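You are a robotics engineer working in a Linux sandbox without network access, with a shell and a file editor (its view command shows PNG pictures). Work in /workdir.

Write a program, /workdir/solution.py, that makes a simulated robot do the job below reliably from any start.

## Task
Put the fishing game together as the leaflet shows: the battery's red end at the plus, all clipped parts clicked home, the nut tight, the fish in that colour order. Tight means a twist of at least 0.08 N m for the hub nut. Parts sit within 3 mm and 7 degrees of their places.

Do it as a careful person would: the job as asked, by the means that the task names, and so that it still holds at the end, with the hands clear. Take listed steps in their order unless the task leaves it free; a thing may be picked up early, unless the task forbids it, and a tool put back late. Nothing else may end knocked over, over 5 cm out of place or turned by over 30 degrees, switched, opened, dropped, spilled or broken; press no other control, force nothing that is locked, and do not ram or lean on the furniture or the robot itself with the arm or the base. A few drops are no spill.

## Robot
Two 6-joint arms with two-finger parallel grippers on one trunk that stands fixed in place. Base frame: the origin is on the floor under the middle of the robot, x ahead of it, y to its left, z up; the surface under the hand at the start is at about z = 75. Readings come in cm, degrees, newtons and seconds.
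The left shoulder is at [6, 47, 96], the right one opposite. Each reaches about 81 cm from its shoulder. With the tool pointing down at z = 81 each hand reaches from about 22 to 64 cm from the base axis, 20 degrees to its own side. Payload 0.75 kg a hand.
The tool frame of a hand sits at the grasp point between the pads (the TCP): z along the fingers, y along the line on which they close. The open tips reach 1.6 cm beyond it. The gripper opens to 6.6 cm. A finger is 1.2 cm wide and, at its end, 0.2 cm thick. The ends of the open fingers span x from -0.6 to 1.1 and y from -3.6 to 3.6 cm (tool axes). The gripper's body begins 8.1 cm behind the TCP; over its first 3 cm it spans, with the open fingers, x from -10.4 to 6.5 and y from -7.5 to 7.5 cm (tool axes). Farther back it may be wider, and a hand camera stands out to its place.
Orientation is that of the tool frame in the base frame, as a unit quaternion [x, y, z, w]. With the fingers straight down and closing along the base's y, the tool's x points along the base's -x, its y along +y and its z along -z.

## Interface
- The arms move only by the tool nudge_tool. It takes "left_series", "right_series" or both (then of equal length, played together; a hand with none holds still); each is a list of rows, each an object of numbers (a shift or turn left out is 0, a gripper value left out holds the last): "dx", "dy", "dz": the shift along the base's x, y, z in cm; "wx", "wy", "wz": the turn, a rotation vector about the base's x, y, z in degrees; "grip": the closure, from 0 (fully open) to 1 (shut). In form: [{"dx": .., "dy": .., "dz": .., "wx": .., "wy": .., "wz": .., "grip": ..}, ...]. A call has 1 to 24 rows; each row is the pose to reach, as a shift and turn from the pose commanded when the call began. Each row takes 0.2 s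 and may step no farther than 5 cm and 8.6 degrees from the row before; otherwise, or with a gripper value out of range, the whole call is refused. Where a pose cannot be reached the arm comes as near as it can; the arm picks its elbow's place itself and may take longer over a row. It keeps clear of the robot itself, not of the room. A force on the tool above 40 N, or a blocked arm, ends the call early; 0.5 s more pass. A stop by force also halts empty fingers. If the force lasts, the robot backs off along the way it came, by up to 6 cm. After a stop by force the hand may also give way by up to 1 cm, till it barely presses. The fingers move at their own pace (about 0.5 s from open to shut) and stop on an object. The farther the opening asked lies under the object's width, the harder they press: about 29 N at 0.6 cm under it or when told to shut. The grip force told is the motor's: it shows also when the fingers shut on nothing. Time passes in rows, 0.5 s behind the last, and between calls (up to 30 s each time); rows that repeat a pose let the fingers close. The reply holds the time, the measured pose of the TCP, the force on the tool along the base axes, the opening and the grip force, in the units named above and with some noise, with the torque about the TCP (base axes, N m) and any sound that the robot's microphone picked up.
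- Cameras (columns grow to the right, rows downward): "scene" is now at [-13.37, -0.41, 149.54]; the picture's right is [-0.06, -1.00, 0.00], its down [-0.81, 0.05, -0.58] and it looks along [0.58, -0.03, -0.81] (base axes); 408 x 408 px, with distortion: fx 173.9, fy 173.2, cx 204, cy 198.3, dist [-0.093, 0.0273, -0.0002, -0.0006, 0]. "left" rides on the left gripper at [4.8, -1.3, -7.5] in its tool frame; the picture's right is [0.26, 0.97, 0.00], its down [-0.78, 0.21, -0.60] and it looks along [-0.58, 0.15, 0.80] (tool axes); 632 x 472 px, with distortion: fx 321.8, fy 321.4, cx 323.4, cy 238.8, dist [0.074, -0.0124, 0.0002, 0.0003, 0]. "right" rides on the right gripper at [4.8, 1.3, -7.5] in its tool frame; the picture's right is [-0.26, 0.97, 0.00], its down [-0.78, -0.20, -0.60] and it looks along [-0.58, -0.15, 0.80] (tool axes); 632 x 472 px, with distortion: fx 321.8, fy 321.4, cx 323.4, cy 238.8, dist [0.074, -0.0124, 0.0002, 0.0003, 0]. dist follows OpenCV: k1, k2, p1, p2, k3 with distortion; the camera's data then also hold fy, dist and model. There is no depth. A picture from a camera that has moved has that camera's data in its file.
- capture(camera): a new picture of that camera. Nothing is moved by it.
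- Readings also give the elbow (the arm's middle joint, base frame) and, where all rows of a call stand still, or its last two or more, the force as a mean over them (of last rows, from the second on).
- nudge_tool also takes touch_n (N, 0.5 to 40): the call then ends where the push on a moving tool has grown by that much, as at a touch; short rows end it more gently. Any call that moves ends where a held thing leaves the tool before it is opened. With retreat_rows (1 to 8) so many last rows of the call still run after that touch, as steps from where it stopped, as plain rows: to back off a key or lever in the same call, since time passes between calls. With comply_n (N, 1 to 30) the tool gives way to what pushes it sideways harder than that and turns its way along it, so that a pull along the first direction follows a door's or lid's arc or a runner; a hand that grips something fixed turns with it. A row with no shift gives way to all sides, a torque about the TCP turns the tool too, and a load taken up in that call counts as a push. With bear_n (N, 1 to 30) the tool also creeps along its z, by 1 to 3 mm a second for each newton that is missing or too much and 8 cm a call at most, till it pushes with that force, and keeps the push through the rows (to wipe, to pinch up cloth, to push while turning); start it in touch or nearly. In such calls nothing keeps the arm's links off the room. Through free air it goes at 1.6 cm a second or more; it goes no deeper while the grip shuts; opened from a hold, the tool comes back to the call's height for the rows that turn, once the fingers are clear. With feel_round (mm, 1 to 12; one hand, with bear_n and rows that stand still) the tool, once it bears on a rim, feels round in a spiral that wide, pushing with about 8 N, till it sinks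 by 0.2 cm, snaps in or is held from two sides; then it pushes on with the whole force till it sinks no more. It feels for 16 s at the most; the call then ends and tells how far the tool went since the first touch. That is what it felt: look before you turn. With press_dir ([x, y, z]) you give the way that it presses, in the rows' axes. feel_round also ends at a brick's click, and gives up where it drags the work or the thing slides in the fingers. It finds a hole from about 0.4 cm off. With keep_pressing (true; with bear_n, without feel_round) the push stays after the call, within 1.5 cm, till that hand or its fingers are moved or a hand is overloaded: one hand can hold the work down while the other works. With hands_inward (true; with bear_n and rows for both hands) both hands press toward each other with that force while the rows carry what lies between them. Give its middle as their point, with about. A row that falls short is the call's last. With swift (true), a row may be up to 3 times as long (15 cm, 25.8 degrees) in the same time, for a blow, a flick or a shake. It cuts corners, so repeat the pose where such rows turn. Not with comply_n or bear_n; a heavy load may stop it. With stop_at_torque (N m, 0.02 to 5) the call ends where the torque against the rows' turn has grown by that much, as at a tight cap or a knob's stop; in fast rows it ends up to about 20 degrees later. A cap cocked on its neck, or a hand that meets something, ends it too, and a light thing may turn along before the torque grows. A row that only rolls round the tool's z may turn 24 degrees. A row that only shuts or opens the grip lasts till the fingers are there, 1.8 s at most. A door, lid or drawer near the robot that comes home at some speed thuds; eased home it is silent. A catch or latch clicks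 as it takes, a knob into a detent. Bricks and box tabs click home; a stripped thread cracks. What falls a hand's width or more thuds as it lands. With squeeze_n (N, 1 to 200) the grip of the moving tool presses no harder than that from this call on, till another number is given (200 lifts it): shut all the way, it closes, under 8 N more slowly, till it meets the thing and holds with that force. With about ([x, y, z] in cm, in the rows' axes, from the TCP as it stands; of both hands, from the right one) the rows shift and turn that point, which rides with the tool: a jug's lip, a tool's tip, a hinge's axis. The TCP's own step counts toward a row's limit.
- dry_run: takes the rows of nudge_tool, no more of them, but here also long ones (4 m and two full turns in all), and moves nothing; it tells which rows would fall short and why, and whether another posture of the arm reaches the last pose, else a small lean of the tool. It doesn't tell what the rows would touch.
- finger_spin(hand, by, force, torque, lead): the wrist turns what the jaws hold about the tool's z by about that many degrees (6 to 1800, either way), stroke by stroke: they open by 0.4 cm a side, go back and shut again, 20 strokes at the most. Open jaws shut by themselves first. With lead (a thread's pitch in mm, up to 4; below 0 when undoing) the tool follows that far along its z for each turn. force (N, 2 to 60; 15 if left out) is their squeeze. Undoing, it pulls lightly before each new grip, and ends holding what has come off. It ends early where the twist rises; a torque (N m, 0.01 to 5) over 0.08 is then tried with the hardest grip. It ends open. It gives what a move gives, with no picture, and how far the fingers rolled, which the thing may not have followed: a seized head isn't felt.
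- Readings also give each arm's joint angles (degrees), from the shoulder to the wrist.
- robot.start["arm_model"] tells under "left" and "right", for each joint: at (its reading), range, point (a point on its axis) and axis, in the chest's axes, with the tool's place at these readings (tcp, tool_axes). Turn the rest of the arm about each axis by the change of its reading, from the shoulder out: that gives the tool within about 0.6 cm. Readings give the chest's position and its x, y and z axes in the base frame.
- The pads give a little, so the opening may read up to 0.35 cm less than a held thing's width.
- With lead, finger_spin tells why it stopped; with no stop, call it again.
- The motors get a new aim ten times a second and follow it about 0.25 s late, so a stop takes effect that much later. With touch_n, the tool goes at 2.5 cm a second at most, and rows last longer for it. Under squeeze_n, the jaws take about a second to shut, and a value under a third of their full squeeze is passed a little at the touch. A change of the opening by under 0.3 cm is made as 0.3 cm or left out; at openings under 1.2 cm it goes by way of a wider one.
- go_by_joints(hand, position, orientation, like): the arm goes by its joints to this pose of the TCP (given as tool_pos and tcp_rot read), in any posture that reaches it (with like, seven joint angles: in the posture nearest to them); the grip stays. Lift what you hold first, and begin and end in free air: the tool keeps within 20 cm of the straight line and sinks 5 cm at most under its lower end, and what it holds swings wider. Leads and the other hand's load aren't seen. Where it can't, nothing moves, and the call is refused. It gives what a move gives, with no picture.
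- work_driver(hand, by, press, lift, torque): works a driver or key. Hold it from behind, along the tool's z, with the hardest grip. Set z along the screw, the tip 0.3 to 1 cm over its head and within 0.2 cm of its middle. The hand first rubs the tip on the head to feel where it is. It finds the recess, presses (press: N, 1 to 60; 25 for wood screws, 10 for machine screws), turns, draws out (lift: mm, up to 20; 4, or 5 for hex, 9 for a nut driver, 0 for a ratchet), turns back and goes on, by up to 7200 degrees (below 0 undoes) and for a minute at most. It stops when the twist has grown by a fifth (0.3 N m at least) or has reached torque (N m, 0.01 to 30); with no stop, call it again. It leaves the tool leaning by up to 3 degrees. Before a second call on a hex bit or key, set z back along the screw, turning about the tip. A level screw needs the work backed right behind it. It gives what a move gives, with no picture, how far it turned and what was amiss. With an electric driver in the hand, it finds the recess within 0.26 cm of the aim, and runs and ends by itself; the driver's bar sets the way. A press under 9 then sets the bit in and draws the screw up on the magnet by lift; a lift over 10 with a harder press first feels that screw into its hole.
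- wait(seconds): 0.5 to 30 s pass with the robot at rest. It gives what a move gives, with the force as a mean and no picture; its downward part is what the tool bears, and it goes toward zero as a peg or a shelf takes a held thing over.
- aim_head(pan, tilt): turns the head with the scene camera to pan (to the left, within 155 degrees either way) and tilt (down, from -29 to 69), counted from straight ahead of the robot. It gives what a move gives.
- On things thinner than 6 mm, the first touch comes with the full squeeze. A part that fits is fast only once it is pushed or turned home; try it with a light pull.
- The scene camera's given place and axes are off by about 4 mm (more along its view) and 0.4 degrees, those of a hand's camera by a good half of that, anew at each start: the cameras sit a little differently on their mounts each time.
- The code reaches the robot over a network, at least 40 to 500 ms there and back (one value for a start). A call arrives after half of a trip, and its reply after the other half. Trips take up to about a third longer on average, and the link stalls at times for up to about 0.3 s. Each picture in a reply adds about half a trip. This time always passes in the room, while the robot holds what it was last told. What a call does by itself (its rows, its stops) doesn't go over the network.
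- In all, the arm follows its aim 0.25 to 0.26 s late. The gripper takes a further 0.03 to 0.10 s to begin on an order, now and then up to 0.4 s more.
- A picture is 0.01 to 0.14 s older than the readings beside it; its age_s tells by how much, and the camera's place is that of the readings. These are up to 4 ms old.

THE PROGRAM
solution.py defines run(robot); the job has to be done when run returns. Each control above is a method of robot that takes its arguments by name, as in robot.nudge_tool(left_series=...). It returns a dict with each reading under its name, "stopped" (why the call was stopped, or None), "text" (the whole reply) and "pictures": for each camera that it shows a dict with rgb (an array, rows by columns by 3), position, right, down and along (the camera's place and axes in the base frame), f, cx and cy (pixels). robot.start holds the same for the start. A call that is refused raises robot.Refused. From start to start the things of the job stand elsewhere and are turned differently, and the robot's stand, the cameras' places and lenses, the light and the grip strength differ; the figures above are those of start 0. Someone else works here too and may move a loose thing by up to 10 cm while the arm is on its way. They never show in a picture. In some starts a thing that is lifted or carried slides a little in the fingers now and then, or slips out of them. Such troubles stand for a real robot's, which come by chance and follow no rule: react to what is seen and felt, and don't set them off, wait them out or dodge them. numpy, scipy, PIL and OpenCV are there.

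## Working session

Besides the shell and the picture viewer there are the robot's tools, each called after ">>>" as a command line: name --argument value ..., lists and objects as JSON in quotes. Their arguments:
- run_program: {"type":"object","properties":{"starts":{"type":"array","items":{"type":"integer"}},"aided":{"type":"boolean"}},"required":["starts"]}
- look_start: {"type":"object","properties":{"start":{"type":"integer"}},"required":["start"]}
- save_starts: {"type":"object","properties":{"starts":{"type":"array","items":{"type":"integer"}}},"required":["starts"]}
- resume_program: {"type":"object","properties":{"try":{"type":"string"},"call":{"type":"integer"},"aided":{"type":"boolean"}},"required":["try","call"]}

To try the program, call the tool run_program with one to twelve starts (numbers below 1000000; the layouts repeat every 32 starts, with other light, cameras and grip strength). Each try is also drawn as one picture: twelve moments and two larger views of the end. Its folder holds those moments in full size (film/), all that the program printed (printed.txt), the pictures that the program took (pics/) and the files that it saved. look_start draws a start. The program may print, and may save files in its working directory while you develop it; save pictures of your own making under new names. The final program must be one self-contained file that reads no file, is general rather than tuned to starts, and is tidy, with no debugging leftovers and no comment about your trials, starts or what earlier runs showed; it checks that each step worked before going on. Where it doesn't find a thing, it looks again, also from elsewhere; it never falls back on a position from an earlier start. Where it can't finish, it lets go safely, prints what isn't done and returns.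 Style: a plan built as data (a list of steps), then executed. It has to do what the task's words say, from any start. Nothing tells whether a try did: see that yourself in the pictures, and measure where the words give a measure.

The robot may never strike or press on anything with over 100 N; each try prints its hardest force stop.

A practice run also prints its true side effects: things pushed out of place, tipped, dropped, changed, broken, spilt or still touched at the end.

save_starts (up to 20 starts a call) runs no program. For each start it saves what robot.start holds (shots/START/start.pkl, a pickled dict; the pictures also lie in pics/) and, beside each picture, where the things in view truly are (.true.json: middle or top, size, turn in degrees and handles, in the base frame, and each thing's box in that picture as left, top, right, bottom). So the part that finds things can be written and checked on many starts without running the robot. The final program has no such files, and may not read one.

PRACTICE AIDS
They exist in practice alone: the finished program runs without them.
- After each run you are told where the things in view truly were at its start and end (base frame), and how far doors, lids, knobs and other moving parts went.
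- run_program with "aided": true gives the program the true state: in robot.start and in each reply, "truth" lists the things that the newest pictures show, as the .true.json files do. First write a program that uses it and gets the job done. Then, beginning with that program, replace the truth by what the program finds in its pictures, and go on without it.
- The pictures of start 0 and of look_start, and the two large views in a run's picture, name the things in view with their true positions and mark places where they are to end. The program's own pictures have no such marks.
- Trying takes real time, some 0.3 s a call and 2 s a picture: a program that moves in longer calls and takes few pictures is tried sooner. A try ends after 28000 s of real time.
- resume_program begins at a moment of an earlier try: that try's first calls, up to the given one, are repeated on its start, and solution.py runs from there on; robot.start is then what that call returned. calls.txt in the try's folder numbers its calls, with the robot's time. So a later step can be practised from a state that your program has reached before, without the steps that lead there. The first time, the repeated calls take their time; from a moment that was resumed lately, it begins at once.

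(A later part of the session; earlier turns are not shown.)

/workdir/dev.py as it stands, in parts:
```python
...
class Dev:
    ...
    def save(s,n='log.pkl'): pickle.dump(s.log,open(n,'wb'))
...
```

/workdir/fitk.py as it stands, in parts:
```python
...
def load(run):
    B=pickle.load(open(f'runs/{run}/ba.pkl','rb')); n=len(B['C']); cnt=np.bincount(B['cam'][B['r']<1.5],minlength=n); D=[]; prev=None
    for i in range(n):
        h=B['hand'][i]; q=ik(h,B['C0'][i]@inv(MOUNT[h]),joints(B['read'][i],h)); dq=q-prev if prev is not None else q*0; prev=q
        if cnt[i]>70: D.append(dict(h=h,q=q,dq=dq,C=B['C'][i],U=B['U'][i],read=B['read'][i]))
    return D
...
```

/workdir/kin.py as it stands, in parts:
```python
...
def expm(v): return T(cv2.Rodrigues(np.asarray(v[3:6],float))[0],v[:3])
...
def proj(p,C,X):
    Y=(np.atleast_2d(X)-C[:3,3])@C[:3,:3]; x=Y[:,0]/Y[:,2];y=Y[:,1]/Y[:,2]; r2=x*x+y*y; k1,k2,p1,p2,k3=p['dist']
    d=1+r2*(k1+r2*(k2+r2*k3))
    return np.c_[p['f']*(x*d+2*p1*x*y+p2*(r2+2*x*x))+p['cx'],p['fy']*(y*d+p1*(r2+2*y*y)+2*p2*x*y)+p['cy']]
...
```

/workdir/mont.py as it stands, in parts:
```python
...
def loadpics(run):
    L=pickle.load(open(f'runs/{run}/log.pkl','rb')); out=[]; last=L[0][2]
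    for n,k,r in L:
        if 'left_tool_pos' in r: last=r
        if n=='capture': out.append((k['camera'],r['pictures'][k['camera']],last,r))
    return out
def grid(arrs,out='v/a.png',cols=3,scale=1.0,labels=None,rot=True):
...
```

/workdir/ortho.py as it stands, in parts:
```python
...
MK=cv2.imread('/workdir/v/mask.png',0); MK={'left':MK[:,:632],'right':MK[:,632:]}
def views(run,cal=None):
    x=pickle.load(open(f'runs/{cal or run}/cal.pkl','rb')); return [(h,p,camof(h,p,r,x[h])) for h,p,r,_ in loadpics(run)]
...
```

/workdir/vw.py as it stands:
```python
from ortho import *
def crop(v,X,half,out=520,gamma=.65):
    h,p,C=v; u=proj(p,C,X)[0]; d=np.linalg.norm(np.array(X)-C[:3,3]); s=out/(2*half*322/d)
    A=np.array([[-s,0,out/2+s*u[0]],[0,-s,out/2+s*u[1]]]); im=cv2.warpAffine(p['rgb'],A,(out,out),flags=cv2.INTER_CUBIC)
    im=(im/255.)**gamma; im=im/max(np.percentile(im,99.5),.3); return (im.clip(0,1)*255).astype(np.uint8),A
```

View /workdir/v/a.png

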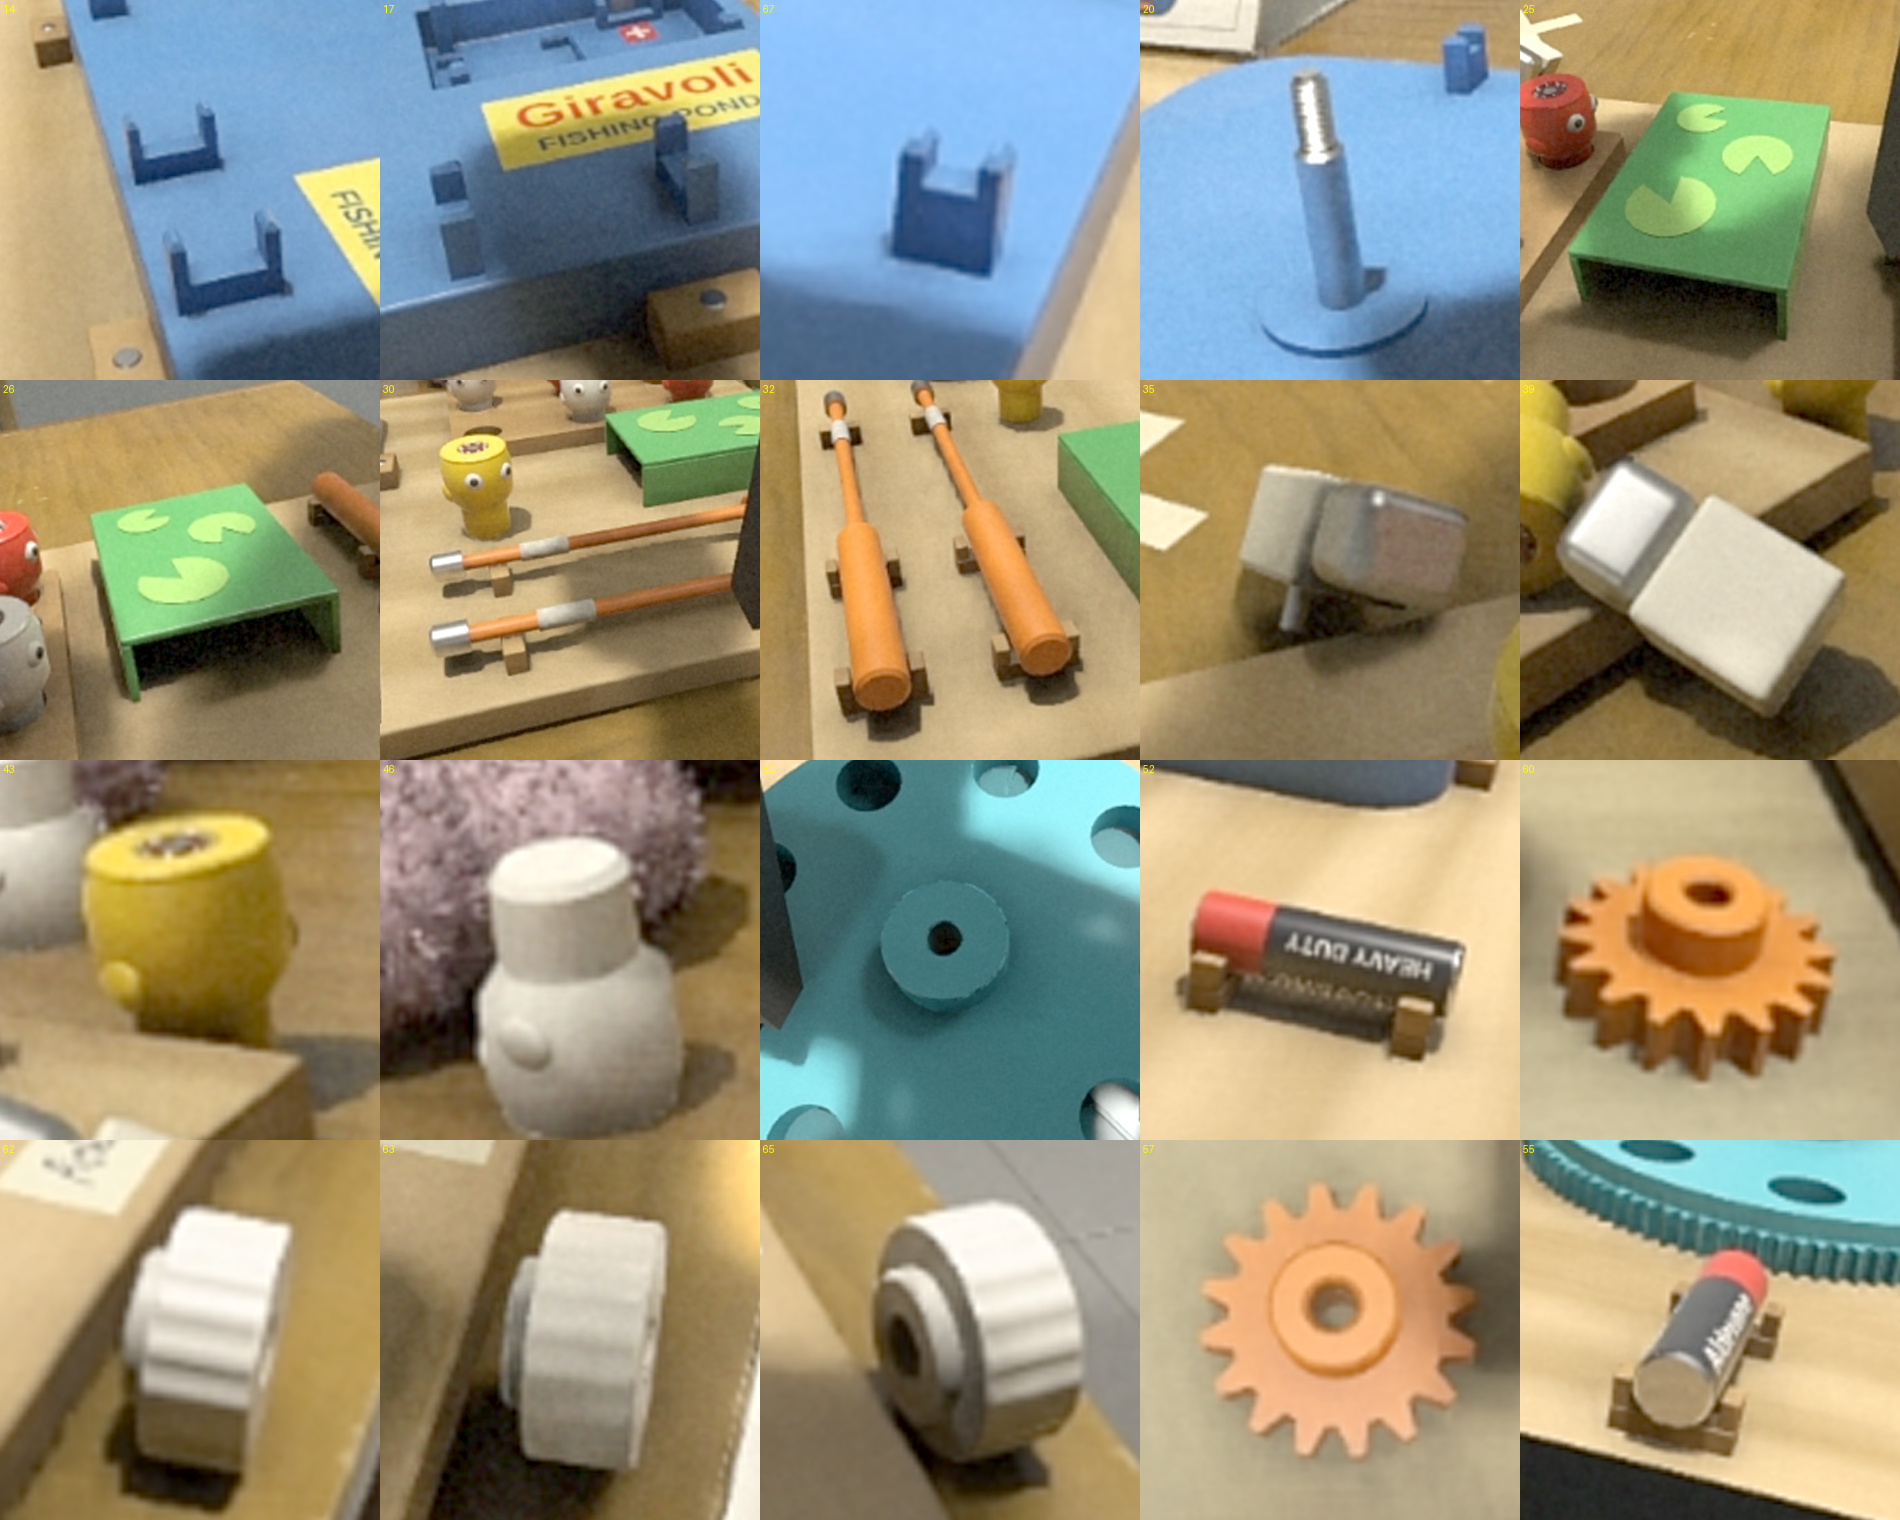

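View /workdir/v/b.png

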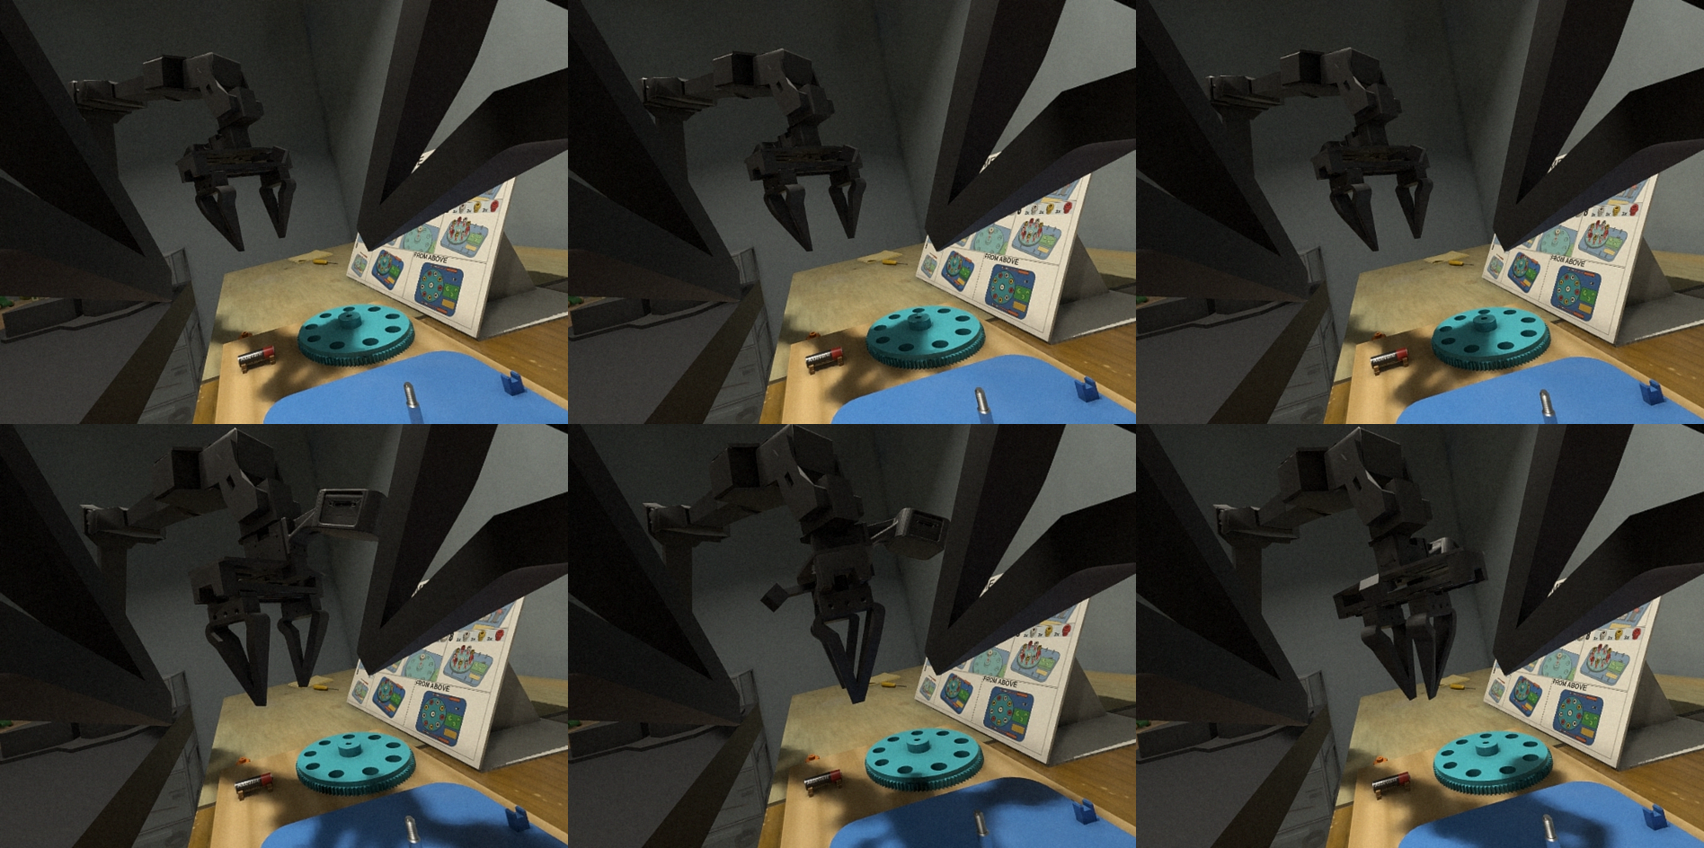

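```bash
cd /workdir
python3 -c "
from vw import *
V=pickle.load(open('v/V11.pkl','rb')); P=loadpics('011_start0'); print([P[i][2][P[i][0]+'_width'] for i in range(70,84)])
g=lambda a:((a/255.)**.5*255).astype(np.uint8)
grid([g(V[i][1]['rgb']) for i in (70,73,75,79)]+[cv2.resize(g(V[i][1]['rgb'])[140:400,140:480],(632,472)) for i in (88,90)],cols=3,scale=.9)
"
```

```text
[6.6, 5.0, 3.3, 2.01, 1.0, 0.0, 6.6, 6.6, 5.0, 3.3, 2.01, 1.0, 0.0, 6.6]
```

View /workdir/v/a.png

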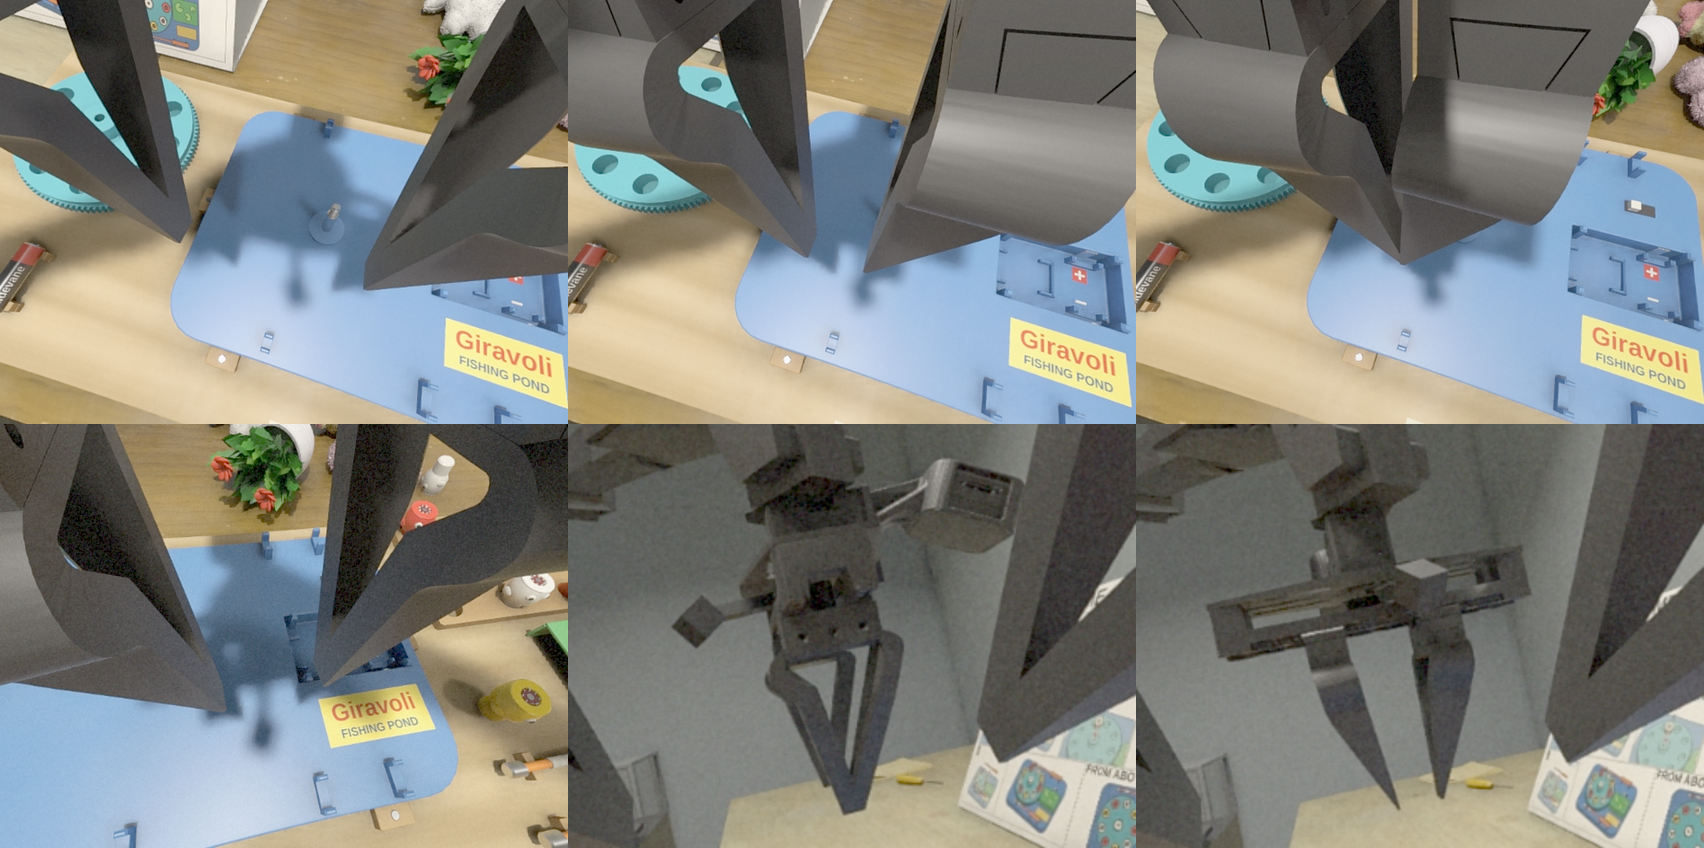

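```bash
cd /workdir; cat > meas.py <<'E'
from vw import *
def plane(V,o,eu,ev,hu,hv,res,best=8,pct=50,norm=True):
    """picture of the plane through o; columns along eu, rows along -ev; only views on the side eu x ev"""
    o,eu,ev=map(np.array,(o,eu,ev)); n=np.cross(eu,ev); us=np.arange(-hu,hu+1e-9,res); vs=np.arange(hv,-hv-1e-9,-res); U,W=np.meshgrid(us,vs); X=o+U.reshape(-1,1)*eu+W.reshape(-1,1)*ev; L=[]
    for k,(h,p,C) in enumerate(V):
        u=proj(p,C,o)[0]; d=C[:3,3]-o
        if -d@C[:3,2]>.6*np.linalg.norm(d) and d@n>0 and 0<u[0]<631 and 0<u[1]<471 and MK[h][int(u[1]),int(u[0])]: L.append((np.linalg.norm(d)**3/(d@n)**2,k))
    S=[]
    for _,k in sorted(L)[:best]:
        h,p,C=V[k]; u=proj(p,C,X).reshape(*U.shape,2).astype(np.float32); a=cv2.remap(p['rgb'],u,None,cv2.INTER_CUBIC).astype(np.float32); a[cv2.remap(MK[h],u,None,0)==0]=np.nan
        if norm: a=a/np.nanmedian(a)*110
        S.append(a)
    S=np.sort(np.array(S),0); n=np.isfinite(S).sum(0,keepdims=True)
    return np.nan_to_num(np.take_along_axis(S,((n-1).clip(0)*pct/100).round().astype(int),0)[0]).clip(0,255).astype(np.uint8)
def rule(im,cu,cv,hu,hv,res,su=1,sv=1,step=.5):
    im=im.copy()
    for u in np.arange(np.ceil((cu-hu)/step)*step,cu+hu,step):
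        c=int(round((su*(u-cu)+hu)/res))
        if abs(u-round(u))<1e-6: cv2.putText(im,f'{u:g}',(c-6,10),0,.35,(255,255,0))
        for v in np.arange(np.ceil((cv-hv)/step)*step,cv+hv,step):
            r=int(round((hv-sv*(v-cv))/res)); im[max(r-1,0):r+1,max(c-1,0):c+1]=(255,255,0)
            if abs(v-round(v))<1e-6: cv2.putText(im,f'{v:g}',(0,r+4),0,.35,(255,255,0))
    return im
def top(V,x,y,z,hx,hy,res,**k): return rule(plane(V,(x,y,z),(0,-1,0),(1,0,0),hy,hx,res,**k),y,x,hy,hx,res,su=-1)
E
cat > al.py <<'E'
from meas import *
V=pickle.load(open('v/V11.pkl','rb'))[:70]+views('006_start0')+views('005_start0','006_start0')
# fit base top outline (far-side silhouettes) and label edges
from scipy.optimize import least_squares
def segs(x):
    a,b=x[6:8]; l=x[8:12]; S=[]
    for s in(1,-1):
        S+=[((s*a,y,78.4),(s,0,0),0) for y in np.arange(-7,-1,.5).tolist()+np.arange(7,10,.5).tolist()]+[((u,s*b,78.4),(0,s,0),0) for u in np.arange(-7,7,.5)]
    for u in np.linspace(.1,.9,12):
        S+=[((l[0],l[2]+u*(l[3]-l[2]),78.41),(-1,0,0),1),((l[1],l[2]+u*(l[3]-l[2]),78.41),(1,0,0),1),((l[0]+u*(l[1]-l[0]),l[2],78.41),(0,-1,0),1),((l[0]+u*(l[1]-l[0]),l[3],78.41),(0,1,0),1)]
    return np.array([s[0] for s in S]),np.array([s[1] for s in S],float),np.array([s[2] for s in S])
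W=lambda x:T(p=[41.15,-5.45,78.15])@expm(x[:6])@T(p=[0,0,-78.4])
x=np.r_[0,0,0,0,0,-.005,10.4,13.5,-7,-4,-12.5,-5.5]
for it,L in enumerate((8,5,3,3)):
    P,N,kind=segs(x); M=W(x); Pw=P@M[:3,:3].T+M[:3,3]; O=[]
    for h,p,C in V:
        d=Pw-C[:3,3]; u=proj(p,C,Pw); t=proj(p,C,Pw+.01*np.cross(N,[0,0,1]))-u; n=np.c_[-t[:,1],t[:,0]]; n/=np.linalg.norm(n,axis=1,keepdims=True); n*=np.sign(((proj(p,C,Pw+.01*N)-u)*n).sum(1))[:,None]
        ok=(d@C[:3,2]>.55*np.linalg.norm(d,axis=1))&(u>8).all(1)&(u<[624,464]).all(1)&((kind==1)|((d*N).sum(1)>.1*np.linalg.norm(d,axis=1))); i=np.where(ok)[0]; i=i[MK[h][u[i,1].astype(int),u[i,0].astype(int)]>0]
        if not len(i): continue
        ts=np.arange(-L,L+.1,.5); a=cv2.remap(cv2.GaussianBlur(p['rgb'].astype(np.float32),(0,0),.6),(u[i,None]+ts[:,None]*n[i,None]).astype(np.float32),None,cv2.INTER_CUBIC); f=(a[...,2]-a[...,0])*np.where(kind[i]==0,1,-1)[:,None]
        g=f[:,:-2]-f[:,2:]; k=g[:,1:-1].argmax(1)+1; r=np.arange(len(i)); tt=ts[k+1]+.25*(g[r,k-1]-g[r,k+1])/(g[r,k-1]-2*g[r,k]+g[r,k+1]-1e-6); good=(g[r,k]>15)&(k>1)&(k<g.shape[1]-2)
        O.append((p,C,i[good],u[i[good]]+n[i[good]]*tt[good,None],n[i[good]]))
    def f(x):
        P,_,_=segs(x); M=W(x); Pw=P@M[:3,:3].T+M[:3,3]; return np.concatenate([((proj(p,C,Pw[i])-m)*n).sum(1) for p,C,i,m,n in O if len(i)])
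    s=least_squares(f,x,loss='soft_l1',f_scale=.4,max_nfev=8); x=s.x; print(x[:3],np.degrees(x[3:6]),x[6:].round(3),np.median(abs(s.fun)),len(s.fun))
Wi=inv(W(x)); pickle.dump([(h,p,Wi@C) for h,p,C in V],open('v/VB.pkl','wb')); pickle.dump(Wi,open('v/Wi.pkl','wb'))
E
python3 al.py; python3 -c "
from meas import *
V=pickle.load(open('v/VB.pkl','rb'))
ims=[top(V,0,-8.7,z,3.3,4.7,.011,best=7) for z in (77.2,77.5,78.4,78.6)]
grid(ims,cols=2,rot=False,labels=['77.2','77.5','78.4','78.6'])"
```

```text
[-0.    0.01 -0.05] [ 0.17  0.51 -0.44] [ 10.36  13.44  -7.02  -4.01 -12.48  -5.47] 0.3359569857127064 10206
[-0.    0.   -0.05] [ 0.18  0.52 -0.44] [ 10.36  13.44  -7.01  -4.01 -12.47  -5.46] 0.3349404015154087 10044
[ 0.    0.01 -0.05] [ 0.17  0.53 -0.44] [ 10.36  13.45  -7.02  -4.01 -12.48  -5.47] 0.32003671842475495 9759
[ 0.    0.01 -0.05] [ 0.17  0.53 -0.44] [ 10.36  13.45  -7.02  -4.01 -12.48  -5.47] 0.31940354798341053 9744
```

View /workdir/v/a.png

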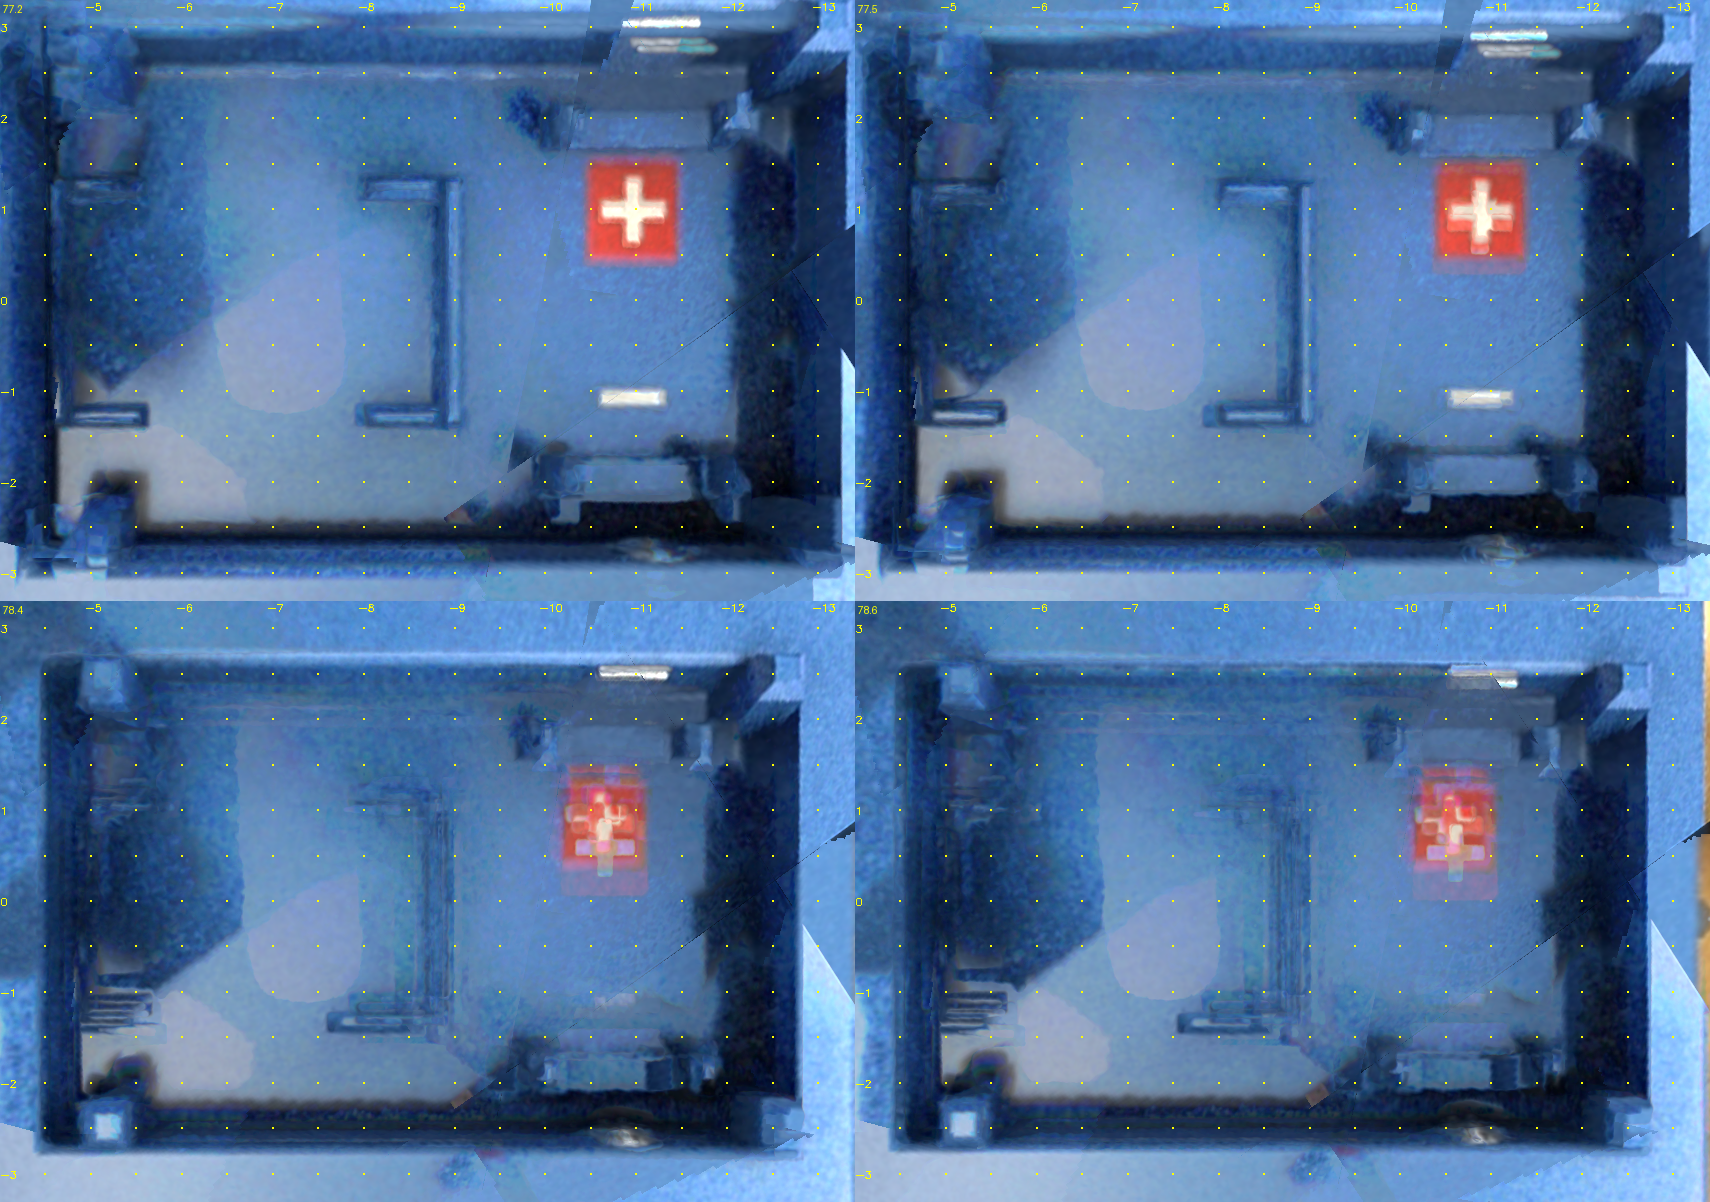

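```bash
cd /workdir
cat >> meas.py <<'E'
def side(V,i,o,n,hu,hv,res):
    n=np.array(n,float); eu=np.cross([0,0,1],n); k=np.abs(eu).argmax()
    im=plane([V[i]],o,eu,(0,0,1),hu,hv,res,best=1,norm=False); im=((im/max(np.percentile(im,99.5),60)).clip(0,1)**.65*255).astype(np.uint8)
    return rule(im,o[k],o[2],hu,hv,res,su=int(np.sign(eu[k])))
E
python3 -c "
from meas import *
V=pickle.load(open('v/VB.pkl','rb'))
r=.01;h=2.2
ims=[top(V,-9.2,-6.3,78.8,h*1.5,h*1.5,r*1.5,best=7),top(V,-9.2,5.7,79.1,h,h,r,best=5),top(V,9.2,-6.3,78.8,h*1.5,h*1.5,r*1.5,best=7),top(V,0,3.7,78.5,h,h,r,best=9),
side(V,14,(-9.2,-8.7,79),(0,-1,0),h,h,r),side(V,67,(-9.2,5.9,79),(0,1,0),h,h,r),side(V,21,(0,3.7,80.5),(0,-1,0),h,h,r),side(V,8,(0,-4.9,77.9),(0,-1,0),h*1.5,h*1.5,r*1.5),side(V,4,(1.7,-10.9,77.9),(-1,0,0),h,h,r),top(V,5.3,-9.5,78.4,h,h,r),top(V,-10,24.9,77.6,h*1.5,h*1.5,r*1.5,best=3),side(V,52,(-10,25,77.6),(0,1,0),h*1.5,h*1.5,r*1.5)]
grid(ims,cols=4,rot=False)"
```

```text
(no output)
```

View /workdir/v/a.png

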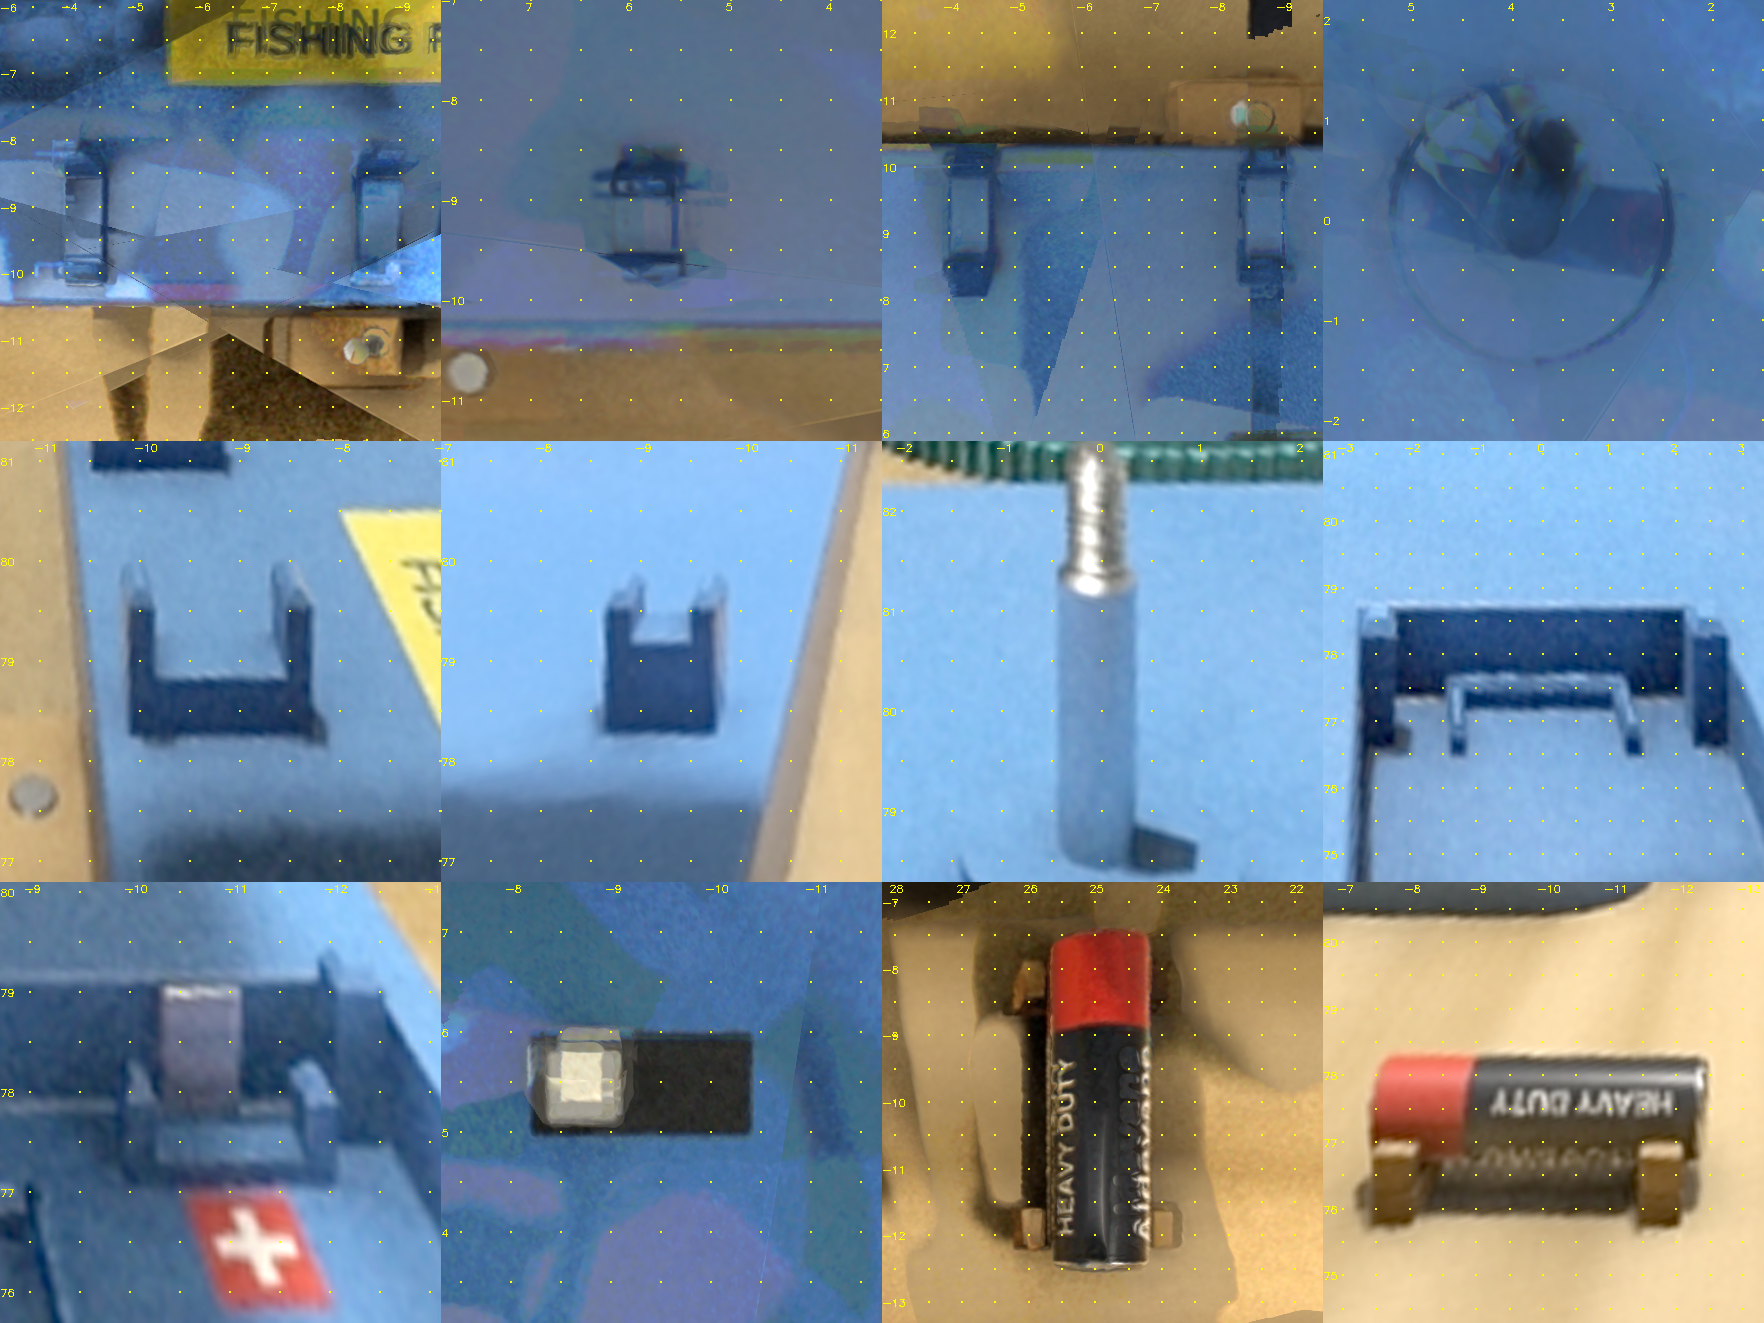

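```bash
cd /workdir
python3 -c "
from meas import *
V=pickle.load(open('v/VB.pkl','rb'))
r=.01;h=2.2
ims=[side(V,43,(14.9,-33.1,76.7),(0,-1,0),h,h,r),side(V,46,(19.8,-26.3,76.7),(0,-1,0),h,h,r),side(V,61,(-11.6,38.1,75.6),(0,1,0),h*.7,h*.7,r*.7),top(V[57:62],-11.6,38.1,76.2,h*.7,h*.7,r*.7,best=2),top(V[62:66],-16.5,6.2,76.3,h,h,r,best=1),side(V,50,(4,25.5,78),(0,1,0),h,h,r),top(V[48:52],4,25.5,79.2,h,h,r,best=2),top(V[:70],6.6,-24.6,79.8,h,h,r,best=1)]
grid(ims,cols=4,rot=False)
a=top(V[28:35],-11.8,-25,77.5,3.3,9.5,.0175,best=3); b=top(V,-3.8,-29,78.4,3.3,4.7,.0175,best=5); c=top(V,4,25.5,78.2,8.5,8.5,.03,best=5); d=top(V,6.6,-24.6,77.2,8.5,10,.03,best=9);e=top(V,4,25.5,77.4,8.5,8.5,.03,best=5)
M=Image.new('RGB',(1810,950)); M.paste(Image.fromarray(a),(0,0));M.paste(Image.fromarray(b),(1100,0));M.paste(Image.fromarray(c),(0,380));M.paste(Image.fromarray(d),(570,380));M.paste(Image.fromarray(e),(1240,380)); M.save('v/b.png')"
```

```text
(no output)
```

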